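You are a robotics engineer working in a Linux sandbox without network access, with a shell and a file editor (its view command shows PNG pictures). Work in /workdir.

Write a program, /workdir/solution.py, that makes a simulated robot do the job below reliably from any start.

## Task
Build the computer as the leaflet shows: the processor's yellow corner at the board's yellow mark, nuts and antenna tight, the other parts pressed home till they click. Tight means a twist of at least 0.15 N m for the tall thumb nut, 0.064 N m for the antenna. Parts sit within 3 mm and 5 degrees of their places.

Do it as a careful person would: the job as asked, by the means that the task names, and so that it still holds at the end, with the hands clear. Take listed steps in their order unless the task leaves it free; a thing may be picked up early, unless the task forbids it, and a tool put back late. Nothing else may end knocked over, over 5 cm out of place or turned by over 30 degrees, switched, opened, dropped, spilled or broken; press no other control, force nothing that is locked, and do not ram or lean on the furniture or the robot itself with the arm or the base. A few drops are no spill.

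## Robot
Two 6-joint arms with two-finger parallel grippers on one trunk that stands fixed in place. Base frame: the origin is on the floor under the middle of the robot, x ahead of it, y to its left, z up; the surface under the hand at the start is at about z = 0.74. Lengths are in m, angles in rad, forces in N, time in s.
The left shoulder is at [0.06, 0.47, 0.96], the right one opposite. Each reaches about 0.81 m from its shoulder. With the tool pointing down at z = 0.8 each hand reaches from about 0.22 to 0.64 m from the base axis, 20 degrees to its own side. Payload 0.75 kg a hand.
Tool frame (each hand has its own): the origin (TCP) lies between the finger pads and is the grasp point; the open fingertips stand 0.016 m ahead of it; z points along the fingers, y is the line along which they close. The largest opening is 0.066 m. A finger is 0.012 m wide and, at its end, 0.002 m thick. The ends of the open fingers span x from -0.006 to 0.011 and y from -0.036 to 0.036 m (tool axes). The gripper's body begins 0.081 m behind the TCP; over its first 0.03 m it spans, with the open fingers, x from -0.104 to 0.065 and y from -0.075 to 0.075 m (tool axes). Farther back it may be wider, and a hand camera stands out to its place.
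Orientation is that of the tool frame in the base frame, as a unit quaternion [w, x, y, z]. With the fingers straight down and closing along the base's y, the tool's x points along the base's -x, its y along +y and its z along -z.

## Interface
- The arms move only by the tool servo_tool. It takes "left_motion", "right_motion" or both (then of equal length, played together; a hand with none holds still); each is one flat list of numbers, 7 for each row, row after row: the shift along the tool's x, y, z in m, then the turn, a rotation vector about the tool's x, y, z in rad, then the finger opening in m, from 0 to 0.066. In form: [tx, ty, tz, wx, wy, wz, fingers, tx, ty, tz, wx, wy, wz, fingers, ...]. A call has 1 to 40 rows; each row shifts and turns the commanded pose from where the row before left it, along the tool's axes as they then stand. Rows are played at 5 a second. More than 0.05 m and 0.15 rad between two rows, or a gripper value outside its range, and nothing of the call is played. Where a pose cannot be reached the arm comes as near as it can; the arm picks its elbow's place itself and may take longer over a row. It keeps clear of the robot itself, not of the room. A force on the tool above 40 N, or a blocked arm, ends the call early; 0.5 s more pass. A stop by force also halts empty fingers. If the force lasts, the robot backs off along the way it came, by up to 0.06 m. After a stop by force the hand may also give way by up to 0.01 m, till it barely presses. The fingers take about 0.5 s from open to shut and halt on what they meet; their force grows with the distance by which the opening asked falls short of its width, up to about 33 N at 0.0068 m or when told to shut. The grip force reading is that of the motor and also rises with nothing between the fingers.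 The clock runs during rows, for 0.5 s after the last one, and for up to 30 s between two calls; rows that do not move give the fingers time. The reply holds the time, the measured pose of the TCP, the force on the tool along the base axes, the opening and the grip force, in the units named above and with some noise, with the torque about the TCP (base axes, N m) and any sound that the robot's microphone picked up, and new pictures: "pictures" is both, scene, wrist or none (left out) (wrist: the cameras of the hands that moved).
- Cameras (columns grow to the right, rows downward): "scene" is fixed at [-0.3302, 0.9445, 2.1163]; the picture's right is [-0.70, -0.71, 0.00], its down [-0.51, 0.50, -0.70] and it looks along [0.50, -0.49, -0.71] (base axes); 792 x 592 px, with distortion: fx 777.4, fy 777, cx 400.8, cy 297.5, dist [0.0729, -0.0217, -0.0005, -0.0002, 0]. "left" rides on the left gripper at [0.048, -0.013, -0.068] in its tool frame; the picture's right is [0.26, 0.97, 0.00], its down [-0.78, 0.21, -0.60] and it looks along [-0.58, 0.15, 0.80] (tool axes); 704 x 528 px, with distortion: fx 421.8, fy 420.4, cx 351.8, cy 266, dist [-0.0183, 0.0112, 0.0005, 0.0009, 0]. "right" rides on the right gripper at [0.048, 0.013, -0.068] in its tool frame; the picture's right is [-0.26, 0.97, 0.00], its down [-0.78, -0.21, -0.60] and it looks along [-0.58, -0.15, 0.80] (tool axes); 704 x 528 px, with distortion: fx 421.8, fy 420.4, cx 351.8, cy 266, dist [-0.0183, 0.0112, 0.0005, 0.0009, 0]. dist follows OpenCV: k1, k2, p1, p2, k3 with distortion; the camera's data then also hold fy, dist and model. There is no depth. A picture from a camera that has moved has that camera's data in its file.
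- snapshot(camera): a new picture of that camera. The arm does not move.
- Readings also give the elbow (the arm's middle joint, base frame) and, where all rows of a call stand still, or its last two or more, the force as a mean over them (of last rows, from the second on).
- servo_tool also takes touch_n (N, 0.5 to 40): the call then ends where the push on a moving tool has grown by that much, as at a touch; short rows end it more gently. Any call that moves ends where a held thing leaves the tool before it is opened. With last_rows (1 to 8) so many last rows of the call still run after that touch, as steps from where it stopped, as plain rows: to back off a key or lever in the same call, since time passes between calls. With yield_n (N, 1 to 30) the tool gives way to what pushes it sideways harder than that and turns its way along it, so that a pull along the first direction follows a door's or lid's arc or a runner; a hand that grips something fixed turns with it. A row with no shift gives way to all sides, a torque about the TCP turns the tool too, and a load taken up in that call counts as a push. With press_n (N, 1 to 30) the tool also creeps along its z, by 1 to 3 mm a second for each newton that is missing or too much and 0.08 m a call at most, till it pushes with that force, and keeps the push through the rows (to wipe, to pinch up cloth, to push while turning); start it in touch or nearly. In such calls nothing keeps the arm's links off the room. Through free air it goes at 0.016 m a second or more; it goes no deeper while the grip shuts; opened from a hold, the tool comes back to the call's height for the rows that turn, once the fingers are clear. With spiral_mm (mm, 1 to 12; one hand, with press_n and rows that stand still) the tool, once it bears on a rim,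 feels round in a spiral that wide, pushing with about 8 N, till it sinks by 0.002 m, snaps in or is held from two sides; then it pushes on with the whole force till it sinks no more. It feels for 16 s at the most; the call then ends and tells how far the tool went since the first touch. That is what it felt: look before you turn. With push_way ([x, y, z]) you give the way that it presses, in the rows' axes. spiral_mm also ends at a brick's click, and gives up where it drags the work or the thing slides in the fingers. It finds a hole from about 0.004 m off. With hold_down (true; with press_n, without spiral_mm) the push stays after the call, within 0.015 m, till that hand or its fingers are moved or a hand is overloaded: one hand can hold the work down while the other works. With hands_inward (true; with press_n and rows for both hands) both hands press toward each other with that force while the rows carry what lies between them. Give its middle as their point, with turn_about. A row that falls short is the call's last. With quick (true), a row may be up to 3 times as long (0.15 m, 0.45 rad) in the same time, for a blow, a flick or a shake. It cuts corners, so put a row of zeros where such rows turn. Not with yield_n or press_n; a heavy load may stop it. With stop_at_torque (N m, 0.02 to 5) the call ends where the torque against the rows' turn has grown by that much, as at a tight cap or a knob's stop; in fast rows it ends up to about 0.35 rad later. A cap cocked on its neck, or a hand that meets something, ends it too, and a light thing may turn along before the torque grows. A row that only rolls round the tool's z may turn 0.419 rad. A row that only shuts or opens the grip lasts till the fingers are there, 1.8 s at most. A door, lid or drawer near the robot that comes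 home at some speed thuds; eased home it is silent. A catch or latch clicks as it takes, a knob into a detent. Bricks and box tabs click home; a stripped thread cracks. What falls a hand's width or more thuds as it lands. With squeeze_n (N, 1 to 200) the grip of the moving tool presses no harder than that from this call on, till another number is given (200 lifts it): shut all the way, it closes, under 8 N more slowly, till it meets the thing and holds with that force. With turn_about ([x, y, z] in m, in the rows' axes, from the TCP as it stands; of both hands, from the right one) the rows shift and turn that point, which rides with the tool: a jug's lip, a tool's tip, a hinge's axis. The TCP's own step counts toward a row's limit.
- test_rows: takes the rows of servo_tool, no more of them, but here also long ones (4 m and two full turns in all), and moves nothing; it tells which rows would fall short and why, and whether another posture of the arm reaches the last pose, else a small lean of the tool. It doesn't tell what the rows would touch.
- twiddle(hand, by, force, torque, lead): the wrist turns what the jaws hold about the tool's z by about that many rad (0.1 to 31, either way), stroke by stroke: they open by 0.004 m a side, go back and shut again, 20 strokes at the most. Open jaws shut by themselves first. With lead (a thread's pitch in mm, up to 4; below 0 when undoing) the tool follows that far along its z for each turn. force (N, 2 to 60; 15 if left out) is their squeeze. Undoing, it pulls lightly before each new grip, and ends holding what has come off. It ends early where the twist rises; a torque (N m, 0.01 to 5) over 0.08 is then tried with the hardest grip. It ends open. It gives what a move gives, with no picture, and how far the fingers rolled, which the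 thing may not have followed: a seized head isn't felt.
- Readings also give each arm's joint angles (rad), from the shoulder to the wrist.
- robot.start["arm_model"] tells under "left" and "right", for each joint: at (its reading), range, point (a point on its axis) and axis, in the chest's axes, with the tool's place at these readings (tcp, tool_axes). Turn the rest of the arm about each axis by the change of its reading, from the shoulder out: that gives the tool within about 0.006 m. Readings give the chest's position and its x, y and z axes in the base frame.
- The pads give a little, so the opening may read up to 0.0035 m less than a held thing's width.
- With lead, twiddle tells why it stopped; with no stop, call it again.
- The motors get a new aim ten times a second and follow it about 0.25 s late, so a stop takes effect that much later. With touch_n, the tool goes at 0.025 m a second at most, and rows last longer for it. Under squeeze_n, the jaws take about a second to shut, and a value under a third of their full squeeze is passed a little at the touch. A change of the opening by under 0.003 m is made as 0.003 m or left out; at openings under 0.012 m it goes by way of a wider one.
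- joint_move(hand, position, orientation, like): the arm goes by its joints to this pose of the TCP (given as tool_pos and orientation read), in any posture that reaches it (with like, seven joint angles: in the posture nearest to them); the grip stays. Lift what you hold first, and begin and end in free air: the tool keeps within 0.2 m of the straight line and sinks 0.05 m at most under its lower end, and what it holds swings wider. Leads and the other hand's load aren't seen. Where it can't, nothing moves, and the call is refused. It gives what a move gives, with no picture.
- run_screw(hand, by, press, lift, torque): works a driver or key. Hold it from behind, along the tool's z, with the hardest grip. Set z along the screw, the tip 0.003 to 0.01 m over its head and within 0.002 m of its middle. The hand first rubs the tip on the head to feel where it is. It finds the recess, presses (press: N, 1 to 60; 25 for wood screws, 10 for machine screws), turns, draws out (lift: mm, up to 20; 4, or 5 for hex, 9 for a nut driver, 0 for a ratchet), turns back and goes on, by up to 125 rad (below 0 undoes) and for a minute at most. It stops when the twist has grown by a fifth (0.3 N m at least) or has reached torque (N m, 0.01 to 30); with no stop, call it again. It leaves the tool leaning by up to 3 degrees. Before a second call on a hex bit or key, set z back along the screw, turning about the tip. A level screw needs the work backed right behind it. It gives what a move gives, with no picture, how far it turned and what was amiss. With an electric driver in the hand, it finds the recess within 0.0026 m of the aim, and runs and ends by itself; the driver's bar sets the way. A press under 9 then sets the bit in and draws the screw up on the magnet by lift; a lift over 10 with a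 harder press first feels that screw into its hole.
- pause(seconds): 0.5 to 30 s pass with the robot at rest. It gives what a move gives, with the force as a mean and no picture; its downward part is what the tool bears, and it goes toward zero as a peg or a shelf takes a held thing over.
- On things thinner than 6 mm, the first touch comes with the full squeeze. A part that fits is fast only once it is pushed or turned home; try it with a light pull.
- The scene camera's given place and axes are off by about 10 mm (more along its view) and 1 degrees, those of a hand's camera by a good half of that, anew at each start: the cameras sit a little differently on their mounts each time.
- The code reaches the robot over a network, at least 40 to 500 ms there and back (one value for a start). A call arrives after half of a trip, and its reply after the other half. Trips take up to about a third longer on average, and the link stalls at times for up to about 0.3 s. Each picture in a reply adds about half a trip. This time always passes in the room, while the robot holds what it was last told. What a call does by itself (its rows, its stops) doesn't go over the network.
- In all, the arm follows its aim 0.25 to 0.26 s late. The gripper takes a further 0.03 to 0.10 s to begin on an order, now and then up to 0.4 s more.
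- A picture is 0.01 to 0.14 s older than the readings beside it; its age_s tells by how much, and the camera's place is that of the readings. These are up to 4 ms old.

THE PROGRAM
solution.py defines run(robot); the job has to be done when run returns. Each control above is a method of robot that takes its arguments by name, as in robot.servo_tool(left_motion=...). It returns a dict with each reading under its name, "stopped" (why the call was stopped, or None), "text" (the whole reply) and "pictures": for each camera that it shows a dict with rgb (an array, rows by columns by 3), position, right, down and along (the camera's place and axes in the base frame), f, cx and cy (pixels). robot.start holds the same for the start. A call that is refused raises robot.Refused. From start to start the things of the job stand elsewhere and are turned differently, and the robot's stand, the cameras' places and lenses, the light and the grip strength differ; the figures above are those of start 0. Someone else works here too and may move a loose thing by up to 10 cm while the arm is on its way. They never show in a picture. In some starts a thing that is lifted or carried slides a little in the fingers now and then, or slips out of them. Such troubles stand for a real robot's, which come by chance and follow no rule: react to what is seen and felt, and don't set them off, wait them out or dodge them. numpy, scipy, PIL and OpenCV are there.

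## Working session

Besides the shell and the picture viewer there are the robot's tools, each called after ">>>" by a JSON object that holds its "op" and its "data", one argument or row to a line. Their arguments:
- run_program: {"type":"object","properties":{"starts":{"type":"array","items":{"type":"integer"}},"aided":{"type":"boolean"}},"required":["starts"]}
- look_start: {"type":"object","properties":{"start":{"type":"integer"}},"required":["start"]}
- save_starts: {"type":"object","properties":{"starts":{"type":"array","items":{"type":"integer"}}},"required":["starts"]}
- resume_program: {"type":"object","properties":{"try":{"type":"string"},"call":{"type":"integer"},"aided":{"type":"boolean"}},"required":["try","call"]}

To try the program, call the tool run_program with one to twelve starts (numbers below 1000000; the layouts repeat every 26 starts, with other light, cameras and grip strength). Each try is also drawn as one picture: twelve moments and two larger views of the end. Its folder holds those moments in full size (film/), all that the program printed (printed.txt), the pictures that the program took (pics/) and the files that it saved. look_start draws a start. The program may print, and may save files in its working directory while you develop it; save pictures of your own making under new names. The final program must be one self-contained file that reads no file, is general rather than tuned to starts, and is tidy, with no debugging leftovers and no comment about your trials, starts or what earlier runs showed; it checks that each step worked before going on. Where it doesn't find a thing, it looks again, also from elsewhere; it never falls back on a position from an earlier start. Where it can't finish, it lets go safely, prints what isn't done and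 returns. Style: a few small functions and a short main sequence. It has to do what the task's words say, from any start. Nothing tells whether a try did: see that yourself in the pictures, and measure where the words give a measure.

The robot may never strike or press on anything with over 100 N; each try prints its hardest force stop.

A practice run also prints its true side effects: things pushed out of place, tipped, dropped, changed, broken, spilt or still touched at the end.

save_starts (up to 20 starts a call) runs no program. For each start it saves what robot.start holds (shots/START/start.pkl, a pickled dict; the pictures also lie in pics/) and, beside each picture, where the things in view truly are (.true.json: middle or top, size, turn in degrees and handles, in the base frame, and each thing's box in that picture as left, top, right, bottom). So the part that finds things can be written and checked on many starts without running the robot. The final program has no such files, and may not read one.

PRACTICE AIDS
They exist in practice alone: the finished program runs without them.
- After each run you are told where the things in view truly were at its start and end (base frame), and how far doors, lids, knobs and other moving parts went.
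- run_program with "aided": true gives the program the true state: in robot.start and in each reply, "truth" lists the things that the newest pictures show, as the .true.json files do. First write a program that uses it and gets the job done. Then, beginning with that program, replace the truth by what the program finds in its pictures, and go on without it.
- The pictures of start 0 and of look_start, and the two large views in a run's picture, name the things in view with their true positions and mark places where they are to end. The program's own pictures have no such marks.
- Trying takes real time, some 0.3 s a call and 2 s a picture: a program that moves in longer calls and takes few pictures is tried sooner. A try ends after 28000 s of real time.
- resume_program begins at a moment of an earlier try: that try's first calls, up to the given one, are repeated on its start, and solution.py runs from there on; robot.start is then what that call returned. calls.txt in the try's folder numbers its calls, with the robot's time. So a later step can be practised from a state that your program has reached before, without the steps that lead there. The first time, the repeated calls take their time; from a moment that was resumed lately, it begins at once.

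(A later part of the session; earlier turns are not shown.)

```bash
cd /workdir && cat src/c_parts.py src/d_vision.py
```

```text
# ---------------------------------------------------------------- the kit (mm; x away from the robot, y left)

TABLE, GREEN, GOLD, CREAM = (160, 192, 218), (45, 112, 72), (195, 172, 70), (235, 238, 225)
RED, WHITE, GREY, BLUE = (185, 55, 52), (232, 238, 240), (185, 196, 206), (55, 105, 195)
YELLOW, TRAY, CAGE, STEEL = (225, 195, 60), (92, 97, 107), (155, 165, 173), (195, 198, 200)
BLACK, BRASS, COPPER, ORANGE = (45, 49, 54), (150, 120, 35), (165, 100, 55), (235, 135, 60)
TEAL, PURPLE, SHROUD, DARK = (40, 145, 150), (120, 65, 185), (84, 87, 98), (22, 24, 26)
PCB, STUD = 13.8, 46.0


def tint(colour, factor):
    return tuple(np.multiply(colour, factor))


def slot(x, y, inner, outer, colour):
    return frame(x, y, inner, outer, (PCB, PCB + 6.8), colour, tint(colour, 0.5))


def board():
    solids = [box((-169.5, 79.3), (-181.2, 124.6), (0, 4.4), TRAY), box((-162.6, 72.6), (-118.2, 120.1), (PCB - 1.6, PCB), GREEN),
              *frame(0, 0, (21, 21), (25, 25), (PCB, 19.4), CREAM), box(21, 21, (PCB, 16.5), tint(CREAM, 0.85)),
              box(18, 18, (16.5, 16.6), GOLD), prism([(-18.7, 35.2), (-35.2, 35.2), (-35.2, 18.7)], (PCB, PCB + 0.1), YELLOW),
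              *slot(-90, 20, (2.6, 45.2), (4.5, 48.3), GREY), *slot(-150, 35, (2.6, 17.7), (4.5, 20.9), BLUE),
              *frame(-122, -96, (31.6, 11.7), (34.9, 13.9), (PCB, 16.4), BLACK),
              *frame(-80, -155, (2.9, 6.55), (7.9, 11.9), (4.4, 16.3), STEEL, DARK),
              post(-140, -155, 5.8, (4.4, 14.3), BRASS, sides=6), post(-140, -155, 2.85, (14.3, 21.4), BRASS)]
    for s in (-1, 1):
        solids += slot(-2, 58 * s, (66.1, 2.4), (69.3, 4.55), WHITE) + slot(-2, 81 * s, (66.1, 2.4), (69.3, 4.55), RED)
        solids += [post(STUD * s, 0, 4.9, (PCB, 21.8), tint(GREEN, 0.8)), post(STUD * s, 0, 4.9, (21.8, 21.9), STEEL),
                   post(STUD * s, 0, 3, (21.9, 35.8), STEEL)]
        solids += frame(20, -151.4 + 15.5 * s, (35.6, 4.65), (41.9, 11.9), (4.4, 26.4), CAGE, DARK)
    return solids + [box((-21.9, 61.9), (-155, -147.8), (4.4, 26.4), CAGE)]


def processor():
    lid, base, near, far = F(16.5), F(2.4), F(15.5), F(5)
    return [box(20, 20, (0, base), tint(GREEN, 1.15)), box(lid, lid, (base, 6), STEEL),
            prism([(-near, near), (-far, near), (-near, far)], (6, 6.05), YELLOW)]


def pedestal():
    half, foot = F(25), F(4)
    return [box(half, half, (0, foot), TRAY), box(9, 9, (foot, 16), TRAY, False)]


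def cooler():
    base, low, high, wide, hole, fin = F(5), F(2), F(5), F(11), F(3.7), F(0.6)
    solids = [box(28, 28, (0, base), COPPER), box(26.5, 26.5, (base, 26), tint(COPPER, 0.45), False)]
    solids += [box(28, (y - fin, y + fin), (base, 28), tint(STEEL, 1.08)) for y in np.linspace(fin - 28, 28 - fin, 14)]
    for s in (-1, 1):
        solids += pierced(STUD * s, hole, (10, wide), (low, high), STEEL) + [box((28 * s, 36 * s), wide, (low, high), STEEL)]
    return solids


def nut():
    shaft, head, neck, hole = F(6), F(10.3), F(28), F(3.1)
    return [post(0, 0, shaft, (0, neck), BLACK), post(0, 0, head, (neck, 40), BLACK), post(0, 0, hole, (40, 40.05), DARK)]


def fan():
    return pierced(0, F(26.5), (28, 28), (0, 16), BLACK) + [post(0, 0, 24.5, (3, 13), ORANGE, sharp=False)]


def memory(colour):
    low, thick, near, far, under, over = F(6), F(3.1), F(4.5), F(54), F(15), F(29)
    labels = [box((near * s, far * s), thick + 0.3, (under, over), BLACK) for s in (-1, 1)]
    return [box(64.5, 0.8, (0, low), GOLD), box(66.5, thick, (low, 36), colour)] + labels


def drive():
    return [box(35, 4, (0, 100), TEAL)]


def flash():
    plug = F(12)
    return [box(2.25, 6, (0, plug), STEEL), box(F(4.5), F(9.5), (plug, 52), YELLOW)]


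def antenna():
    collar, knee, rod = F(10), F(55), F(6.5)
    return [post(0, 0, F(7.3), (0, collar), BRASS), post(0, 0, rod, (collar, knee), BLACK),
            post(0, 0, rod, (knee, 93), BLACK, F(0.6))]


def heat_sink():
    base, fin = F(4), F(1.1)
    fins = [box(31, (y - fin, y + fin), (base, 16), PURPLE) for y in np.linspace(fin - 11, 11 - fin, 5)]
    return fins + [box(31, 11, (0, base), PURPLE), box(30, 10, (base, 14), tint(PURPLE, 0.4), False)]


def graphics_card():
    low, front, end, under, over = F(7), F(-23), F(78), F(9), F(74)
    return [box(0.8, 44, (0, low), GOLD), box(1.0, 80, (low, 75), tint(GREEN, 0.5)), box((front, -1), end, (under, over), SHROUD)]


def sound_card():
    low, thick, end, under, over = F(7), F(3.8), F(36), F(18), F(48)
    return [box(0.8, 17, (0, low), GOLD), box(F(1.2), 50, (low, 56), BLUE), box(thick, end, (under, over), BLUE)]


def rack(x, y, height):
    return [box(x, y, (0, height), TRAY)]


def memory_rack():
    return rack(F(76), F(76), F(16))


def drive_rack():
    return rack(F(45), F(46), F(26))


def holder():
    return rack(F(17), F(55), F(15))


def card_rack():
    return rack((F(-45), F(45)), F(90), F(22))


def hand(gap):
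    """Fingers, rail, cameras and wrist in the tool frame."""
    def strut(tip, knee, y, z):
        rings = ((tip, (0, 1.8), 17.6), (knee, y, z))
        return [[(x[0], y[0], z), (x[0], y[1], z), (x[1], y[1], z), (x[1], y[0], z)] for x, y, z in rings]

    pieces = [(*strut((8.5, 2), (19.55, 9.95), (4.9, 27), -39), True), (*strut((-1.3, 3), (-25, -9.3), (6.4, 23.5), -48), True)]
    for knuckle in ([(19, -36.5), (25, -45), (27.5, -51), (27, -57), (21, -60), (10, -42)],
                    [(-22, -40), (-30, -51), (-30, -57), (-21, -60), (-8, -46)], [(-21, -58), (21, -58), (21, -82), (-21, -82)]):
        pieces.append(([(x, 5, z) for x, z in knuckle], [(x, 25, z) for x, z in knuckle], False))
    fingers = [Solid(*(np.array([a, b]) + (0, gap / MM / 2, 0)) * (1, s, 1), DARK, sharp) for a, b, sharp in pieces for s in (-1, 1)]
    body = [((-30, 24), 75, (-115, -81)), ((-104, -30), 25, (-160, -96)), ((-35, 35), 35, (-215, -115)), ((24, 62), 25, (-100, -86))]
    return fingers + [box(*extents, DARK, False) for extents in body]

# ---------------------------------------------------------------- seeing

CHROMA = 2.0 * np.eye(3) - 1.0 / 3


class View:
    """One picture without its distortion. T is the camera's pose in the base frame."""

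    def __init__(self, picture, T, gain=1.0, camera=None):
        self.T, self.camera = T, camera
        self.f, self.c = np.array([picture["f"], picture["fy"]]), np.array([picture["cx"], picture["cy"]])
        K = np.array([[self.f[0], 0, self.c[0]], [0, self.f[1], self.c[1]], [0, 0, 1]])
        self.size = np.array(picture["rgb"].shape[1::-1])
        maps = cv2.initUndistortRectifyMap(K, np.array(picture["dist"], float), None, K, tuple(self.size), cv2.CV_32F)
        rgb = cv2.remap(np.float32(picture["rgb"]), *maps, cv2.INTER_CUBIC, borderMode=cv2.BORDER_REPLICATE)
        self.rgb = np.float32(rgb * gain)
        self.blurs = {}

    def blurred(self, sigma):
        if sigma not in self.blurs:
            self.blurs[sigma] = cv2.GaussianBlur(self.rgb, (0, 0), sigma) @ np.float32(CHROMA)
        return self.blurs[sigma]

    def sample(self, pixels, sigma):
        flat = np.float32(pixels.reshape(len(pixels), -1, 2))
        colours = cv2.remap(self.blurred(sigma), flat, None, cv2.INTER_LINEAR, borderMode=cv2.BORDER_REPLICATE)
        return colours.reshape(*pixels.shape[:-1], 3)

    def pixels(self, points):
        """Where points given in the camera's axes appear."""
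        return points[..., :2] / np.maximum(points[..., 2:], 1e-3) * self.f + self.c

    def rays(self, pixels):
        return np.c_[(pixels - self.c) / self.f, np.ones(len(pixels))]

    def ground(self, pixels, height):
        """Where pixels lie on a level plane that far above the table."""
        rays = self.rays(pixels) @ self.T[:3, :3].T
        return self.T[:3, 3] + rays * ((TABLE_Z + height - self.T[2, 3]) / np.minimum(rays[:, 2], -1e-3))[:, None]

    def inside(self, pixels, margin=4):
        return np.all((pixels > margin) & (pixels < self.size - 1 - margin), -1)


def render(view, scene, pixels):
    """Nearness (1 / depth), colour and owner of what `scene`, pairs of shape and pose, shows at pixels."""
    rays = view.rays(pixels)
    near, owner = np.zeros(len(rays)), np.full(len(rays), -1)
    colour = np.tile(np.array(TABLE, float), (len(rays), 1))
    u, v = np.ascontiguousarray(pixels.T)
    for index, (shape, T) in enumerate(scene):
        C = inv(view.T) @ T
        eye, corners = inv(C)[:3, 3], apply(C, shape.corners)
        seen = view.pixels(corners)
        low, high = np.minimum.reduceat(seen, shape.first_corner), np.maximum.reduceat(seen, shape.first_corner)
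        shown = np.maximum.reduceat(corners[:, 2], shape.first_corner) > 0
        shown &= np.all((high > pixels.min(0)) & (low < pixels.max(0)), 1)
        for k in np.flatnonzero(shown):
            solid = shape.solids[k]
            mine = np.flatnonzero((u > low[k, 0]) & (u < high[k, 0]) & (v > low[k, 1]) & (v < high[k, 1]))
            room = solid.offsets - solid.normals @ eye
            front = room < 0
            if not len(mine) or not front.any():
                continue
            w = (solid.normals @ C[:3, :3].T / room[:, None]) @ rays[mine].T
            enter = w[front].min(0)
            hit = enter > np.maximum(w[~front].max(0), near[mine])
            up = (solid.normals[front] @ T[2, :3])[w[front][:, hit].argmin(0)]
            near[mine[hit]], owner[mine[hit]] = enter[hit], index
            colour[mine[hit]] = solid.colour * (0.68 + 0.32 * np.maximum(up, -0.5))[:, None]
    return near, colour, owner


class Edges:
    """Points on the visible edges of the first body of a scene, with the step in colour expected across them."""

    def __init__(self, view, scene, spacing=4.0, most=900, margin=4):
        shape, T = scene[0]
        C = inv(view.T) @ T
        facing = (shape.offsets < shape.normals @ inv(C)[:3, 3])[shape.edge_faces].sum(1)
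        ends = apply(C, shape.edges)
        ids = np.flatnonzero(shape.sharp & (facing > 0) & ~(shape.smooth & (facing == 2)))
        depth = np.maximum(ends[ids, :, 2].mean(1), 0.04)
        length = norm(ends[ids, 1] - ends[ids, 0], axis=1) / depth * view.f[0]
        count = np.clip(np.round(length / spacing), length > 1.5, 150).astype(int)
        along = (np.arange(count.sum()) - np.repeat(np.cumsum(count) - count, count) + 0.5) / np.repeat(count, count)
        ids = np.repeat(ids, count)
        way = ends[ids, 1] - ends[ids, 0]
        points = ends[ids, 0] + way * along[:, None]
        pixels = view.pixels(points)
        tangent = view.pixels(points + way * 1e-3) - pixels
        across = tangent[:, ::-1] * (-1, 1) / (norm(tangent, axis=1)[:, None] + 1e-12)
        keep = np.flatnonzero((points[:, 2] > 0.015) & view.inside(pixels, margin))
        step = np.zeros((len(points), 3))
        if len(keep):
            p, a = pixels[keep], across[keep]
            near, colour, owner = render(view, scene, np.r_[p, p + 1.2 * a, p - 1.2 * a])
            near, colour, owner = near.reshape(3, -1), colour.reshape(3, -1, 3), owner.reshape(3, -1)
            step[keep] = (colour[1] - colour[2]) @ CHROMA
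            clear = (near[0] * (points[keep, 2] - 0.2 * MM) < 1) & np.any(owner[1:] == 0, 0)
            keep = keep[clear & (norm(step[keep], axis=1) > 0.15 * colour[1:].mean((0, 2)) + 12)]
        if len(keep) > most:
            keep = keep[np.linspace(0, len(keep) - 1, most).astype(int)]
        self.points, self.across, self.step = apply(inv(C), points[keep]), across[keep], step[keep]
        self.ids, self.along, self.count = ids[keep], along[keep], len(keep)

    def response(self, change):
        """How well changes in colour (edge points first, colour last) agree with the expected steps."""
        size = norm(self.step, axis=1)
        along = np.einsum("n...c,nc->n...", change, np.float32(self.step / size[:, None]))
        agreement = along / (np.sqrt(np.einsum("...c,...c", change, change)) + 4)
        return (along.T / size).T * np.abs(agreement)

    def flow(self, view, C):
        """Pixels of the points with the body at C in the camera's axes, and their change per twist."""
        points = apply(C, self.points)
        n = self.across * view.f / points[:, 2:]
        pull = np.c_[n, -np.sum(n * points[:, :2], 1) / points[:, 2]] @ C[:3, :3]
        return view.pixels(points), np.c_[pull, np.cross(self.points, pull)]

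    def match(self, view, pixels, reach):
        """Distance across each edge to the best step in the picture, and how good that step is."""
        offsets = np.arange(-reach - 1.5, reach + 1.6, 0.5)
        line = view.sample(pixels[:, None] + self.across[:, None] * offsets[:, None], 0.7)
        offsets, score = offsets[2:-2], self.response(line[:, 4:] - line[:, :-4])
        left, middle, right = score[:, :-2], score[:, 1:-1], score[:, 2:]
        peaks = np.clip(middle / 0.22, 0, 1) * (middle >= left) * (middle > right)
        best = np.argmax((peaks + 0.3 * middle * (peaks > 0)) * np.exp(-0.5 * (offsets[1:-1] / reach) ** 2), 1)
        left, middle, right, peaks = [a[np.arange(self.count), best] for a in (left, middle, right, peaks)]
        fine = 0.25 * (left - right) / np.minimum(left - 2 * middle + right, -1e-6)
        return offsets[1:-1][best] + np.clip(fine, -0.25, 0.25), peaks * view.inside(pixels)


def search(view, scene, freedom, tries=1200):
    """The pose, within the spread `freedom` about its present one, at which the first body's edges fit best."""
    T, rng = scene[0][1], np.random.default_rng(0)
    edges = Edges(view, scene, 5.0, 220, -30)
    if edges.count < 10:
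        return T
    C = inv(view.T) @ T
    sways, ways = np.linalg.svd(edges.flow(view, C)[1] @ freedom / np.sqrt(edges.count), full_matrices=False)[1:]
    if norm(sways) < 1.2:
        return T
    freedom, pool, scale, width = freedom @ ways.T, np.zeros((1, 6)), np.ones(6), np.clip(norm(sways) / 3, 1.0, 12)
    while True:
        pool = np.r_[pool, pool[rng.integers(len(pool), size=tries)] + rng.normal(size=(tries, 6)) * scale * (sways > 0.5)]
        twists = pool @ freedom.T
        turned = C[:3, :3] @ Rotation.from_rotvec(twists[:, 3:]).as_matrix()
        points = (edges.points @ turned.reshape(-1, 3).T).reshape(edges.count, -1, 3) + apply(C, twists[:, :3])
        pixels, across = view.pixels(points), edges.across[:, None] * max(width, 1.2)
        sigma = max(0.7, round(width * 0.6))
        change = view.sample(pixels + across, sigma) - view.sample(pixels - across, sigma)
        score = np.clip(edges.response(change) / 0.4, -0.3, 1).mean(0) - 0.003 * np.sum(pool ** 2, 1)
        pool = pool[np.argsort(-score)[:20]]
        if width < 0.9:
            return moved(T, freedom @ pool[0])
        scale = np.minimum(0.6, 1.2 * width / (sways + 1e-6))
        width, tries = width * 0.65, max(400, tries // 2)


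def refine(view, scene, freedom, prior):
    """Fits the first body of the scene, which may leave `prior` by the twist freedom @ u with u ~ N(0, 1).

    Gives the share of its edge points that fit, their number, u and the covariance of u.
    """
    u = np.linalg.solve(freedom, twist_of(inv(prior) @ scene[0][1]))
    for step, reach in enumerate((4, 2.5, 1.5, 1.5)):
        edges = Edges(view, scene) if step % 2 == 0 else edges
        if not edges.count:
            return 0.0, 0, u, np.eye(6)
        pixels, flow = edges.flow(view, inv(view.T) @ scene[0][1])
        (distance, good), J, du = edges.match(view, pixels, reach), flow @ freedom, 0 * u
        for _ in range(6):
            weight = 0.5 * good / (1 + ((distance - J @ du) / (0.45 * reach)) ** 2) ** 2
            normal = J.T @ (J * weight[:, None]) + np.eye(6)
            du = np.linalg.solve(normal, J.T @ (weight * distance) - u)
        u = u + du
        scene[0] = (scene[0][0], moved(prior, freedom @ u))
    return np.mean(good * (np.abs(distance) < 1.2)), edges.count, u, np.linalg.inv(normal)


def hues(rgb):
    """Colours in units in which about 1 is a clear difference, whatever the shade."""
    total = rgb.sum(-1) + 60
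    return np.stack([np.log(total) / 0.4, (rgb[..., 0] - rgb[..., 1]) / total / 0.05, (rgb[..., 1] - rgb[..., 2]) / total / 0.05], -1)


def likeness(seen, expected):
    size = 1 + 0.2 * norm(expected[..., 1:], axis=-1)
    return np.exp(-0.5 * np.sum((seen - expected) ** 2, -1) / size ** 2)


def stencil(view, shape, T):
    """Points (in its own axes) that show a shape and the table round it, their hues and their weights."""
    corners = view.pixels(apply(inv(view.T) @ T, shape.corners))
    low, high = corners.min(0), corners.max(0)
    grid = np.stack(np.meshgrid(*np.linspace(low - 0.2 * (high - low), high + 0.2 * (high - low), 22).T), -1).reshape(-1, 2)
    near, colour, owner = render(view, [(shape, T)], grid)
    on = owner == 0
    points = np.where(on[:, None], apply(view.T, view.rays(grid) / np.maximum(near, 1e-3)[:, None]), view.ground(grid, 0))
    round_it = cv2.dilate(np.uint8(on).reshape(22, 22), np.ones((5, 5))).ravel() > on
    kind = np.unique(np.round(hues(colour) / 2), axis=0, return_inverse=True)[1].ravel()
    weight = on / np.sqrt(np.bincount(kind)[kind])
    weight = 0.7 * weight / max(weight.sum(), 1e-9) + 0.3 * round_it / max(round_it.sum(), 1)
    keep = np.flatnonzero(weight)[::2]
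    return apply(inv(T), points[keep]), hues(colour[keep]), weight[keep] / weight[keep].sum()


def spot(view, shape, yaws, scene, count=3):
    """The likeliest poses of a shape on the table by the colours of a picture, where `scene` hides nothing."""
    step = np.clip(np.min((shape.high - shape.low)[:2]) / 7, 4 * MM, 16 * MM)
    places = np.stack(np.meshgrid(np.arange(0.2, 0.9, step), np.arange(-0.7, 0.7, step), TABLE_Z), -1).reshape(-1, 3)
    pixels = view.pixels(apply(inv(view.T), places + (shape.high + shape.low) * Z / 2))
    places, pixels = places[view.inside(pixels)], pixels[view.inside(pixels)]
    colours = hues(cv2.GaussianBlur(view.rgb, (0, 0), 1.0))
    busy = cv2.dilate(np.uint8(likeness(colours, hues(np.array(TABLE))) < 0.6), np.ones((7, 7)))
    places = places[busy[tuple(np.int32(pixels).T[::-1])] > 0]
    grid = np.stack(np.meshgrid(*[np.arange(0, n, 4.0) for n in view.size]), -1)
    free = render(view, scene, grid.reshape(-1, 2))[2].reshape(grid.shape[:2]) < 0
    colours[..., 0] += 99 * (cv2.resize(np.uint8(free), tuple(view.size), interpolation=cv2.INTER_NEAREST) == 0)
    cells, found = np.unique(np.round(places / 0.25), axis=0, return_inverse=True)[1].ravel(), []
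    for here in (places[cells == k] for k in np.unique(cells)):
        for yaw in yaws:
            points, expected, weight = stencil(view, shape, on_table(*here.mean(0)[:2], yaw))
            pixels = view.pixels(apply(inv(view.T), points @ rot(Z * yaw).T) + (here @ view.T[:3, :3])[:, None])
            seen = cv2.remap(colours, np.float32(pixels), None, cv2.INTER_NEAREST, borderValue=99)
            score = (likeness(seen, np.float32(expected)) + 0.35 * (seen[..., 0] > 90)) @ weight
            found += [(score[k], *here[k, :2], yaw) for k in np.argsort(-score)[:30]]
    best = []
    for score, x, y, yaw in sorted(found, reverse=True):
        if len(best) < count and all(norm((x, y) - T[:2, 3]) > 4 * step or abs(wrap(yaw - yaw_of(T))) > 1 for _, T in best):
            best.append((score, on_table(x, y, yaw)))
    return best
```

```bash
cd /workdir && cat src/e_belief.py src/f_arms.py
```

```text
# ---------------------------------------------------------------- what is known, and how well

def planar(mm, degrees):
    return spread(np.array([mm, mm, 0]), np.array([0, 0, degrees]))


class Body:
    """Something rigid whose pose `local` in the frame of its parent is estimated."""

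    def __init__(self, world, name, solids=None):
        self.world, self.name, self.shape = world, name, solids and Shape(solids)
        self.parent = self.local = None
        self.slots = slice(len(world.cov), len(world.cov) + 6)
        world.cov = np.pad(world.cov, (0, 6))
        world.bodies.append(self)

    def put(self, parent, local, doubt):
        self.parent, self.local = parent, local
        self.world.cov[self.slots], self.world.cov[:, self.slots] = 0, 0
        self.loosen(doubt)

    def loosen(self, doubt):
        self.world.cov[self.slots, self.slots] += doubt @ doubt.T

    def correct(self, change):
        self.local = moved(self.local, change)

    def known(self):
        return self.local is not None and (self.parent is None or self.parent.known())

    def pose(self):
        return self.parent.pose() @ self.local if self.parent else self.local

    def jacobian(self):
        """Its twist, in its own axes, for a change of the whole estimate."""
        J = adjoint(inv(self.local)) @ self.parent.jacobian() if self.parent else np.zeros((6, len(self.world.cov)))
        J[:, self.slots] += np.eye(6)
        return J

    def family(self):
        """The body and what stands in it or is held by it."""
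        return [self] + [b for b in self.world.bodies if b.parent is self and b.shape and b.known()]

    def whole(self):
        return Shape(self.shape.solids + [s.placed(b.local) for b in self.family()[1:] for s in b.shape.solids])


class World:
    """A Kalman filter over the poses of all things, the arms' joint errors and the cameras' mounts."""

    def __init__(self):
        self.bodies, self.cov = [], np.zeros((0, 0))

    def scene(self, without=()):
        return [(b.shape, b.pose()) for b in self.bodies if b.shape and b.known() and b not in without]

    def fit(self, view, body, alone=False, least=0.35):
        """Learns from where a body's edges lie in a picture; gives the share of them that fit, or 0."""
        view.T, T = view.camera.pose(), body.pose()
        members = [body] if alone else body.family()
        scene = [(body.shape if alone else body.whole(), T)] + self.scene(members)
        J = body.jacobian() - adjoint(inv(T) @ view.T) @ view.camera.jacobian()
        blur = spread(0.1, 0.04)
        freedom = np.linalg.cholesky(J @ self.cov @ J.T + blur @ blur.T)
        scene[0] = (scene[0][0], search(view, scene, freedom))
        share, count, u, left = refine(view, scene, freedom, T)
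        DEBUG(view, scene, body, share, count, u)
        if share < least or count < 20 or norm(u) > 7:
            return 0.0
        gain = np.linalg.solve(freedom, J @ self.cov).T
        self.cov = self.cov - gain @ (np.eye(6) - left) @ gain.T
        for b in self.bodies:
            if b.local is not None:
                b.correct(gain[b.slots] @ u)
        return share


# ---------------------------------------------------------------- the arms

UPPER, FORE, PALM = np.array([0.05955, 0, 0.3]), 0.3, 0.1997
LIMITS = np.array([[-2.9, -1.7, 0.42, -2.9, 0.25, -2.98], [2.9, 1.2, 2.9, 2.9, 2.14, 2.98]])
LAG = np.array([[-2.5, -28, -5, -3, -4, -4], [2.5, 11, 7, 3, 4, 4]]) * 1e-3
JERK = np.array([1.2, 3, 3, 3, 3, 3]) * 1e-3
OPEN = 0.066


def links(shoulder, q):
    """The tool's pose, and a point and the axis of each joint."""
    R, p, points, axes = np.eye(3), shoulder, [], []
    for axis, angle, reach in zip((Z, Y, Y, X, Y, X), q - (0, 0, np.pi / 2, 0, 0, 0), (0 * X, UPPER, FORE * X, 0 * X, 0 * X, PALM * X)):
        points.append(p)
        axes.append(R @ axis)
        R = R @ rot(axis * angle)
        p = p + R @ reach
    return pose(R @ rot(Y * np.pi / 2), p), np.array(points), np.array(axes)


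def joints(shoulder, T):
    """The joint angles for a pose of the tool; those of the stretched arm where it is too far."""
    w, upper = T[:3, 3] - PALM * T[:3, 2] - shoulder, norm(UPPER)
    bend = np.arccos(np.clip((w @ w - upper ** 2 - FORE ** 2) / (2 * upper * FORE), -1, 1))
    lean = np.arctan2(norm(w[:2]), w[2]) - np.arctan2(FORE * np.sin(bend), upper + FORE * np.cos(bend))
    waist, crook = np.arctan2(w[1], w[0]), np.arctan2(UPPER[0], UPPER[2])
    M = (rot(Z * waist) @ rot(Y * (lean + bend - np.pi / 2))).T @ T[:3, :3] @ rot(-Y * np.pi / 2)
    return np.array([waist, lean - crook, bend + crook, np.arctan2(M[1, 0], -M[2, 0]), np.arccos(np.clip(M[0, 0], -1, 1)),
                     np.arctan2(M[0, 1], M[0, 2])])


def pointing(heading, tilt=0.0):
    """A tool that points down, leaning by `tilt` toward `heading`, with its camera on the side away from there."""
    return turn(Z, heading) @ turn(Y, np.pi - tilt)


def camera_pose(picture):
    axes = np.array([picture["right"], picture["down"], picture["along"]]).T
    return pose(Rotation.from_matrix(axes).as_matrix(), picture["position"])


class Arm(Body):
    """`q` are the joint readings, `errors` what they are off by, and `aim` the angles last commanded."""

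    def __init__(self, world, side):
        super().__init__(world, side, hand(OPEN))
        start, self.sign = world.robot.start, 1 if side == "left" else -1
        self.shoulder = np.add(start["chest position"], start["arm_model"][side]["point"][1])
        self.errors, self.q, self.gap, self.grip = np.zeros(6), None, OPEN, OPEN
        self.put(None, np.eye(4), np.diag([0.5, 1.5, 1.5, 3, 3, 3]) * DEG)
        self.read(start)
        self.aim, self.astray = self.q.copy(), np.zeros(6, bool)
        self.camera = Body(world, side)
        self.camera.put(self, inv(self.pose()) @ camera_pose(start["pictures"][side]), spread(5, 0.6))

    def read(self, reply):
        q = np.array(reply[self.name + "_joint angles"])[[0, 1, 3, 4, 5, 6]] * np.where([1, 0, 0, 1, 0, 1], -self.sign, 1)
        T = links(self.shoulder, q)[0]
        q = q + np.linalg.pinv(self.rates(q)[:3]) @ apply(inv(T), reply[self.name + "_tool_pos"])
        if self.q is not None:
            self.loosen(np.eye(6) * 0.06 * DEG * np.sqrt(np.abs(q - self.q).max()))
        self.q, self.force = q, np.array(reply[self.name + "_ft_force"])
        if abs(reply[self.name + "_finger_gap"] - self.gap) > 0.15 * MM:
            self.gap = reply[self.name + "_finger_gap"]
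            self.shape = Shape(hand(self.gap))

    def rates(self, q):
        """The tool's twist, in its own axes, for a turn of each joint."""
        T, points, axes = links(self.shoulder, q)
        return np.c_[np.cross(axes, T[:3, 3] - points) @ T[:3, :3], axes @ T[:3, :3]].T

    def pose(self, q=None):
        return links(self.shoulder, (self.q if q is None else q) + self.errors)[0]

    def jacobian(self):
        J = np.zeros((6, len(self.world.cov)))
        J[:, self.slots] = self.rates(self.q + self.errors)
        return J

    def correct(self, change):
        self.errors = self.errors + change

    def angles(self, T):
        return joints(self.shoulder, T) - self.errors

    def reaches(self, T):
        q = self.angles(T)
        return bool(np.all((q > LIMITS[0]) & (q < LIMITS[1])))

    def play(self, path=(), rest=0, **options):
        """Commands the joint angles of a path one after another, then stands still for `rest` rows."""
        poses = [links(self.shoulder, q)[0] for q in (self.aim, *path)]
        steps = [twist_of(inv(a) @ b) for a, b in zip(poses, poses[1:])] + [np.zeros(6)] * rest
        before = self.q
        for first in range(0, len(steps), 40):
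            rows = [float(v) for step in steps[first:first + 40] for v in (*step, self.grip)]
            reply = self.world.call("servo_tool", **{self.name + "_motion": rows}, **options)
            if reply["stopped"] or "press_n" in options:
                self.forget_aim()
                return reply
        if len(path):
            self.aim = np.array(path[-1])
            sure = self.astray & (np.abs(self.q - before) > 0.015)
            self.aim[sure] = (self.q + np.where(self.q > before, LAG[1], LAG[0]))[sure]
            self.astray &= ~sure
        return reply

    def forget_aim(self):
        self.aim, self.astray = self.q.copy(), np.ones(6, bool)

    def rows_to(self, stops, pace):
        """The commands that lead through stops (joint angles), each joint ahead by what its friction costs."""
        path, q, aim = [], self.q, self.aim
        for stop in stops:
            lag = np.clip(aim - q, *LAG)
            goal = stop + np.where(np.abs(stop - q) < 0.001, lag, np.where(stop > q, LAG[1], LAG[0]))
            poses = [links(self.shoulder, aim + (goal - aim) * k / 8)[0] for k in range(9)]
            longest = max(np.max(norm(twist_of(inv(a) @ b).reshape(2, 3), axis=1) / (pace, 0.135)) for a, b in zip(poses, poses[1:]))
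            path += list(np.linspace(aim, goal, int(8 * longest) + 2)[1:])
            q, aim = stop, goal
        return path

    def glide(self, target, pace=0.02, **options):
        """Moves the tool along a straight line."""
        T = self.pose()
        step = twist_of(inv(T) @ target)
        count = int(norm(step[:3]) / pace) + 1
        stops = [self.angles(moved(T, step * k / count)) for k in range(1, count + 1)]
        return self.play(self.rows_to(stops, 0.045), **options)

    def steer(self, target, point=(0, 0, 0), within=0.6 * MM, slack=1.5 * MM, tries=8):
        """Brings `point` (tool axes) to its place at the target pose, level `within` and in height within `slack`."""
        for _ in range(tries):
            T = self.pose()
            there = apply(T, point)
            weigh = np.diag(1 / np.r_[within, within, slack, [1.0 * DEG] * 3])
            error = weigh @ np.r_[apply(target, point) - there, rotvec(target @ inv(T))]
            DEBUG_STEER(self, error / np.diag(weigh))
            if norm(error) < 1.2:
                return True
            J = weigh @ adjoint(shift(*-there) @ T) @ self.rates(self.q + self.errors)
            plans = [np.linalg.lstsq(J * use, error, rcond=1e-6)[0] * use for use in itertools.product((0, 1), repeat=6)][1:]
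            change = min(plans, key=lambda c: np.sum((J @ c - error) ** 2) + np.sum((J * JERK * (c != 0)) ** 2))
            lag = self.aim - self.q
            lag = np.where(change > 0, np.maximum(lag, LAG[1]), np.where(change < 0, np.minimum(lag, LAG[0]), lag))
            goal = self.q + change + lag
            self.play(np.linspace(self.aim, goal, int(np.abs(goal - self.aim).max() / 0.04) + 2)[1:], rest=1)
        return False

    def fingers(self, gap, **options):
        self.grip = float(np.clip(gap, 0, OPEN))
        return self.play(rest=3, **options)
```

```bash
cd /workdir && cat src/g_moves.py src/h_desk.py dev/debug.py dev/make.py dev/lib.py dev/x1.py
```

```text
# ---------------------------------------------------------------- getting about

def outline(shape, spacing=9 * MM):
    """Points along a shape's edges, no two of them in the same small cell."""
    count = np.int32(norm(shape.edges[:, 1] - shape.edges[:, 0], axis=1) / spacing) + 2
    points = np.concatenate([np.linspace(a, b, n) for (a, b), n in zip(shape.edges, count)])
    return points[np.unique(np.round(points / (spacing / 2)), axis=0, return_index=True)[1]]


def bulk(arm, q, count=14):
    """Points on the line from the elbow by the wrist to the hand."""
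    T, points, _ = links(arm.shoulder, q + arm.errors)
    return np.r_[np.linspace(points[2], points[4], count), np.linspace(points[4], apply(T, (0, 0, -0.1)), 4)]


class Clearance:
    """Tells how much room an arm's hand, and what it holds, would have at other joint angles."""

    def __init__(self, arm, without=(), gap=None):
        self.arm, self.other = arm, arm.world.other(arm)
        self.shape = arm.whole() if gap is None else Shape(hand(gap))
        self.points = outline(self.shape)
        self.scene = arm.world.scene([*arm.family(), *without])

    def __call__(self, q):
        T = self.arm.pose(q)
        points = apply(T, self.points)
        apart = norm(bulk(self.arm, q)[:, None] - bulk(self.other, self.other.q), axis=2).min() - 0.11
        least = min(points[:, 2].min() - TABLE_Z, apart, 0.04)
        for shape, place in self.scene:
            mine = apply(inv(place), points)
            near = np.all((mine > shape.low - least) & (mine < shape.high + least), 1) if least > 0 else ()
            if np.any(near):
                least = min(least, shape.distance(mine[near]).min(), self.shape.distance(apply(inv(T) @ place, shape.corners)).min())
        return least


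def raised(arm, q, height):
    """Joint angles with the tool at least that high, drawn toward the shoulder as far as that needs."""
    T = arm.pose(q)
    T[2, 3] = max(T[2, 3], height)
    for _ in range(40):
        if arm.angles(T)[2] > min(q[2] - 0.01, 0.5):
            break
        T[:2, 3] -= 0.01 * (T[:2, 3] - PALM * T[:2, 2] - arm.shoulder[:2])
    return arm.angles(T)


def travel(arm, target, margin=0.028):
    """Goes to a pose in free air, over the lowest route that leaves room."""
    room, start, goal = Clearance(arm), arm.q, arm.angles(target)
    ends, routes = (room(start), room(goal)), []
    for height in np.r_[0, np.arange(0.86, 1.13, 0.04)]:
        stops, spare = [start, raised(arm, start, height), raised(arm, goal, height), goal], []
        for a, b in zip(stops, stops[1:]):
            for q in np.linspace(a, b, int(np.abs(b - a).max() / 0.06) + 2)[1:]:
                away = [norm(arm.pose(q)[:3, 3] - arm.pose(end)[:3, 3]) for end in (start, goal)]
                spare.append(room(q) - min(margin, *(0.7 * e + 0.2 * d for e, d in zip(ends, away))))
        routes.append((min(spare), stops))
        if min(spare) > 0:
            break
    spare, stops = max(routes, key=lambda route: route[0])
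    DEBUG_SAY(arm.name, "travel", target[:3, 3], "spare", spare, len(routes))
    return arm.play(arm.rows_to([b for a, b in zip(stops, stops[1:]) if norm(b - a) > 1e-4] or [goal], 0.04), rest=1)


def park(arm):
    travel(arm, shift(0.3, 0.46 * arm.sign, 1.02) @ pointing(0))


def viewpoint(arm, point, way, distance, roll=0.0):
    """The tool's pose that shows a point, above the fingers in the picture, from that far along the unit vector `way`."""
    ray = arm.camera.local[:3, :3] @ (0, -0.3, 1) / norm((0, -0.3, 1))
    heading, tilt = np.arctan2(-way[1], -way[0]), np.arccos(way[2])
    R = pointing(heading, tilt)[:3, :3] @ rot(Z * roll) @ rot(np.cross(ray, Z) * np.arccos(ray[2]) / norm(ray[:2]))
    return pose(R, point + way * distance - R @ arm.camera.local[:3, 3])


def direction(heading, elevation):
    return np.array([np.cos(heading) * np.cos(elevation), np.sin(heading) * np.cos(elevation), np.sin(elevation)])


# ---------------------------------------------------------------- the desk and what is on it

class Desk(World):
    def __init__(self, robot):
        super().__init__()
        self.robot, self.arms, self.gains, self.heard = robot, [], {}, ""
        self.top = Body(self, "table")
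        self.top.put(None, np.eye(4), adjoint(on_table(0.5, 0, 0)) @ spread(np.array([0, 0, 0.7]), np.array([0.05, 0.05, 0])))
        self.arms = self.left, self.right = Arm(self, "left"), Arm(self, "right")
        self.overhead = Body(self, "scene")
        self.overhead.put(None, camera_pose(robot.start["pictures"]["scene"]), spread(np.array([10, 10, 20]), 1))

    def other(self, arm):
        return self.right if arm is self.left else self.left

    def call(self, name, **arguments):
        reply = getattr(self.robot, name)(**arguments)
        for arm in self.arms:
            arm.read(reply)
        DEBUG_CALL(self, name, arguments, reply)
        return reply

    def view(self, camera, reply=None):
        """A picture in colours scaled so that the table shows its usual one."""
        if reply is None:
            reply = camera.parent.play(rest=1, pictures="wrist") if camera.parent else self.robot.snapshot(camera=camera.name)
        picture = reply["pictures"][camera.name]
        view = View(picture, camera.pose(), self.gains.get(camera, 1.0), camera)
        if camera not in self.gains:
            pixels = np.stack(np.meshgrid(*[np.arange(4, n, 8) for n in view.size]), -1).reshape(-1, 2)
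            x, y, _ = view.ground(pixels, 0).T
            colours = view.rgb[pixels[:, 1], pixels[:, 0]][(x > 0.2) & (x < 0.8) & (np.abs(y) < 0.65)]
            colours = colours[colours.sum(1) > 0.7 * np.percentile(colours.sum(1), 85)]
            self.gains[camera] = np.array(TABLE) / np.median(colours, 0)
            view.rgb *= np.float32(self.gains[camera])
        return view
import pickle, time, traceback
np.set_printoptions(precision=3, suppress=True, linewidth=200)
def F(x): return x
class DBG: calls=0; log=[]; fits=[]; steer=False; t0=time.process_time(); shots=0; clock=0; say=True
def DEBUG_SAY(*a):
    if DBG.say: print('   .',*[round(float(x),4) if isinstance(x,(float,np.floating)) else x for x in a])
def DEBUG_STEER(arm,e):
    if DBG.steer: print('   steer',(e[:3]*1e3).round(1),(e[3:]/DEG).round(1),((arm.aim-arm.q)*1e3).round())
def DEBUG_CALL(desk,name,args,reply):
    DBG.calls+=1;DBG.clock=reply.get('clock');DBG.shots+=len(reply.get('pictures') or {})
    known=('clock','left_','right_','left joints','right joints','chest')
    extra=[l for l in reply['text'].split('\n') if l and not l.startswith(known)]
    if extra or reply['stopped']: print('  !',DBG.calls,name,{k:v for k,v in args.items() if 'motion' not in k},reply['stopped'],extra)
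    DBG.log.append(dict(n=DBG.calls,name=name,args=args,r={k:v for k,v in reply.items() if k!='pictures'},q=[a.q for a in desk.arms],aim=[a.aim for a in desk.arms],err=[a.errors for a in desk.arms]))
def DEBUG(view,scene,body,share,count,u):
    if not hasattr(view,'n'): view.n=DBG.calls
    DEBUG_SAY('fit',view.n,view.camera.name,body.name,round(share,2),count,'u',round(norm(u),1),(twist_of(inv(body.pose())@scene[0][1])/np.repeat([MM,DEG],3)).round(1))
    DBG.fits.append(dict(n=view.n,cam=view.camera.name,name=body.name,T=view.T,B=scene[0][1],share=share,count=count))
    if getattr(DBG,'draw',True):
        im=np.clip(view.rgb[...,::-1],0,255).astype(np.uint8).copy();e=Edges(view,scene,5,1500)
        if e.count:
            px,_=e.flow(view,inv(view.T)@scene[0][1]);d,g=e.match(view,px,2.5)
            for p,dd,gg in zip(px,d,g): cv2.circle(im,tuple(int(v) for v in np.round(p*16)),12,(0,255,255) if gg>.4 and abs(dd)<.8 else (255,0,255) if gg>.4 else (0,0,255),-1,cv2.LINE_AA,4)
        cv2.putText(im,f'{view.n} {view.camera.name} {body.name} {share:.2f} {count}',(4,520),0,.6,(0,255,0),2)
        cv2.imwrite(f'f{view.n:04d}_{len(DBG.fits):03d}_{body.name.replace(" ","_")}.jpg',im,[1,88])
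def dump(): pickle.dump(dict(log=DBG.log,fits=DBG.fits),open('log.pkl','wb'));print('calls',DBG.calls,'pictures',DBG.shots,'clock',DBG.clock,'cpu',round(time.process_time()-DBG.t0))
"make.py [experiment.py]: writes solution.py from src, the debug hooks and an experiment"
import sys,os
src=''.join(open('/workdir/src/'+f).read() for f in sorted(os.listdir('/workdir/src')) if f.endswith('.py'))
a=src.index('# ----')
src=src[:a]+open('/workdir/dev/debug.py').read()+src[a:]
for f in sys.argv[1:]: src+='\n'+open(f).read()
src+='''
_run=run
def run(robot):
    try: _run(robot)
    except Exception: print(traceback.format_exc())
    finally: dump()
'''
open('/workdir/solution.py','w').write(src)
import os,sys,pickle,time
SRC='/workdir/src/'
def source(*names): return ''.join(open(SRC+f).read() for f in sorted(os.listdir(SRC)) if f.endswith('.py') and (not names or f[0] in names))
def F(x): return x
def DEBUG(*a): pass
exec(source('a','b','c','d','e'))
np.set_printoptions(precision=3,suppress=True,linewidth=170)
def camT(j):
    R=np.array([j['right'],j['down'],j['along']]).T;U,_,V=np.linalg.svd(R);return pose(U@V,j['position'])
def toolT(r,side):
    q=r[side+'_orientation'];return pose(Rotation.from_quat([*q[1:],q[0]]).as_matrix(),r[side+'_tool_pos'])
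def overlay(view,scene,idx,scale=2,crop=None):
    im=cv2.resize(np.clip(view.rgb[...,::-1],0,255).astype(np.uint8),None,fx=scale,fy=scale,interpolation=cv2.INTER_CUBIC)
    for i in idx:
        e=Edges(view,[scene[i]]+scene[:i]+scene[i+1:],4,3000)
        if not e.count: continue
        px,_=e.flow(view,inv(view.T)@scene[i][1]);d,g=e.match(view,px,2.5)
        for p,dd,gg in zip(px,d,g):
            c=(0,255,255) if gg>.4 and abs(dd)<.6 else (255,0,255) if gg>.4 else (0,0,255)
            cv2.circle(im,tuple(np.round(((p+.5)*scale-.5)*16).astype(int)),14,c,-1,cv2.LINE_AA,4)
    if crop is not None: im=im[int(crop[1]*scale):int(crop[3]*scale),int(crop[0]*scale):int(crop[2]*scale)]
    return im
def tile(ims,cols,out='/workdir/dev/s.png'):
    H=max(i.shape[0] for i in ims);W=max(i.shape[1] for i in ims);S=np.zeros((H*((len(ims)+cols-1)//cols),W*cols,3),np.uint8)
    for k,i in enumerate(ims): S[k//cols*H:k//cols*H+i.shape[0],k%cols*W:k%cols*W+i.shape[1]]=i
    cv2.imwrite(out,S)
def bundle(build,P,obs,iters=6,sig=None,reach=(4,3,2.5,2,1.5,1.5),fixed=()):
    """build(P)->list of shapes; obs: list of dict(view, T=[pose per shape or None], extra=[(shape,T)], free=[6xk]) ; poses refined too"""
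    ks=[k for k in P if k not in fixed];P0=dict(P)
    for it in range(iters):
        sh=build(P);dE=[]
        for k in ks:
            Q=dict(P);Q[k]+=0.01;dE.append([(b.edges-a.edges)/0.01 for a,b in zip(sh,build(Q))])
        s=np.array([(sig or {}).get(k,2.0) for k in ks]);H=np.diag(1/s**2);g=-np.array([P[k]-P0[k] for k in ks])/s**2;back=[];tot=[]
        rc=reach[min(it,len(reach)-1)]
        for o in obs:
            v=o['view'];idx=[i for i,T in enumerate(o['T']) if T is not None]
            scene=[(sh[i],o['T'][i]) for i in idx]+o.get('extra',[])
            Jp=[];Jx=[];d=[];w=[];fr=o['free'](o)
            for n,i in enumerate(idx):
                e=Edges(v,[scene[n]]+scene[:n]+scene[n+1:],3,2500)
                if not e.count: continue
                px,fl=e.flow(v,inv(v.T)@o['T'][i]);dd,gg=e.match(v,px,rc)
                Jp.append(np.array([np.sum(fl[:,:3]*(D[i][e.ids,0]*(1-e.along[:,None])+D[i][e.ids,1]*e.along[:,None]),1) for D in dE]).T);Jx.append(fl@fr[i]);d.append(dd);w.append(gg/(1+(dd/(.45*rc))**2)**2)
            if not d: continue
            Jp,Jx,d,w=map(np.concatenate,(Jp,Jx,d,w));A=Jx.T@(Jx*w[:,None])+np.eye(Jx.shape[1]);B=Jx.T@(Jp*w[:,None]);c=Jx.T@(w*d)
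            H+=Jp.T@(Jp*w[:,None])-B.T@np.linalg.solve(A,B);g+=Jp.T@(w*d)-B.T@np.linalg.solve(A,c);back.append((o,idx,fr,A,B,c));o['q']=round(float(np.mean(w)),2);tot.append(o['q'])
        dp=np.linalg.solve(H,g)
        for k,x in zip(ks,dp): P[k]+=x
        for o,idx,fr,A,B,c in back:
            u=np.linalg.solve(A,c-B@dp)
            for i in idx: o['T'][i]=moved(o['T'][i],fr[i]@u)
    sd=np.sqrt(np.diag(np.linalg.inv(H)));print('q',tot)
    print(' '.join(f'{k}={P[k]:.2f}'+(f'(±{x:.1f})' if x>.15 else '') for k,x in zip(ks,sd)))
    return P
def masked_views(L):
    M={}
    for side in ('left','right'):
        ims=[l['r']['pictures'][side] for l in L if l['side']==side]
        if not ims: continue
        m=np.percentile([View(p,np.eye(4)).rgb.max(2) for p in ims],75,axis=0)<85
        M[side]=cv2.dilate(m.astype(np.uint8),np.ones((9,9)))>0
    out=[]
    for l in L:
        p=l['r']['pictures'][l['side']];v=View(p,camT(p));v.side=l['side'];v.l=l
        def inside(px,margin=4,v=v,m=M[l['side']]):
            ok=View.inside(v,px,margin);q=np.clip(np.round(px).astype(int),0,v.size-1);return ok&~m[q[...,1],q[...,0]]
        v.inside=inside;out.append(v)
    return out
def full(base,*kids): return base+[s.placed(shift(*np.array(p)*MM)) for k,p in kids for s in k]
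def run(robot):
    desk=Desk(robot);L,R=desk.arms
    truth=robot.start['truth'];truth=truth['things'] if isinstance(truth,dict) else truth
    for arm in desk.arms:
        desk.fit(desk.view(arm.camera,robot.start),arm)
        park(arm);arm.fingers(0.025);desk.fit(desk.view(arm.camera),arm);arm.fingers(OPEN)
    v=desk.view(desk.overhead)
    S={'board':board(),'processor':full(pedestal(),(processor(),(0,0,16))),'cooler':cooler(),'cooler fan':fan(),'tall thumb nut':nut(),'purple heat sink':heat_sink(),
    'memory':full(memory_rack(),*[(memory(c),(0,y,5)) for c,y in((RED,-57),(WHITE,-19),(RED,19),(WHITE,57))]),'drive':full(drive_rack(),(drive(),(0,24,4)),(drive(),(0,-24,4))),
    'flash antenna':full(holder(),(flash(),(0,30,4)),(antenna(),(0,-30,15))),'card':full(card_rack(),(graphics_card(),(34,0,5)),(sound_card(),(-25,0,5)))}
    B=Body(desk,'board',S.pop('board'));B.put(desk.top,spot(v,B.shape,np.arange(-45,46,15)*DEG,[])[0][1],planar(25,6));desk.fit(v,B,least=.2)
    things=[]
    for n,s in S.items():
        ts=[t for t in truth if (t['name']==n if n in('cooler',) else any(w in t['name'] for w in n.split()) if n=='flash antenna' else n in t['name'])]
        for g in ([[t] for t in ts] if 'nut' in n else [ts]):
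            b=Body(desk,n,s);b.put(desk.top,on_table(*np.mean([t['centre'] for t in g],0)[:2],(g[0]['yaw']+90)*DEG),planar(8,2));things.append(b)
    data=[];rng=np.random.default_rng(1)
    def tour(arm,b,point,dist,n,elev):
        room=Clearance(arm);done=[]
        c=[(h,e,r) for h in np.arange(0,360,15) for e in elev for r in (0,50,-50,100,-100)];rng.shuffle(c)
        c=[(direction(h*DEG,e*DEG),viewpoint(arm,point,direction(h*DEG,e*DEG),dist,r*DEG)) for h,e,r in c]
        c=[(w,T) for w,T in c if arm.reaches(T) and room(arm.angles(T))>.03 and abs(arm.angles(T)[3])<1.3 and T[0,3]<.74]
        while c and len(done)<n:
            w,T=c.pop(int(np.argmax([min([norm(w-d) for d in done]+[9]) for w,T in c])));done.append(w)
        
            travel(arm,T);r=arm.play(rest=1,pictures='wrist');v=desk.view(arm.camera,r)
            if b is B: desk.fit(v,B)
            data.append(dict(name=b.name,side=arm.name,pic=r['pictures'][arm.name],q=arm.q,gap=arm.gap,n=DBG.calls,B=b.pose(),gain=desk.gains[arm.camera],T=arm.camera.pose()))
    for arm in desk.arms:
        tour(arm,B,apply(B.pose(),(-.06,0,.015)),.33,2,(50,65,80));tour(arm,B,apply(B.pose(),(-.1,arm.sign*.06-.02,.015)),.2,3,(40,60,80))
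        print(arm.name,arm.errors/DEG,np.sqrt(np.diag(desk.cov)[arm.slots])/DEG,B.pose()[:3,3],yaw_of(B.pose())/DEG)
        for b in things:
            if b.pose()[1,3]*arm.sign>0: tour(arm,b,apply(b.pose(),(b.shape.low+b.shape.high)/2),max(.13,.07+.8*norm(b.shape.high-b.shape.low)),3 if 'nut' in b.name else 4,(30,45,65,85))
        tour(arm,B,apply(B.pose(),(-.06,0,.015)),.25,2,(50,65,80))
        print(arm.name,arm.errors/DEG,np.sqrt(np.diag(desk.cov)[arm.slots])/DEG,B.pose()[:3,3],yaw_of(B.pose())/DEG)
        for d in data:
            if d['side']==arm.name: d['T']=arm.pose(d['q'])@arm.camera.local;d['tool']=arm.pose(d['q'])
        park(arm)
    pickle.dump((data,truth),open('data.pkl','wb'))
    DBG.steer=True;DBG.say=False
    for k in range(8):
        T=shift(.42+.012*k,.1+.02*(k%3),.86)@pointing(.1*k,.1*(k%3))
        travel(L,shift(z=.04)@T);L.glide(T);print('target',k);L.steer(T,(0,0,.03),.4*MM)
```

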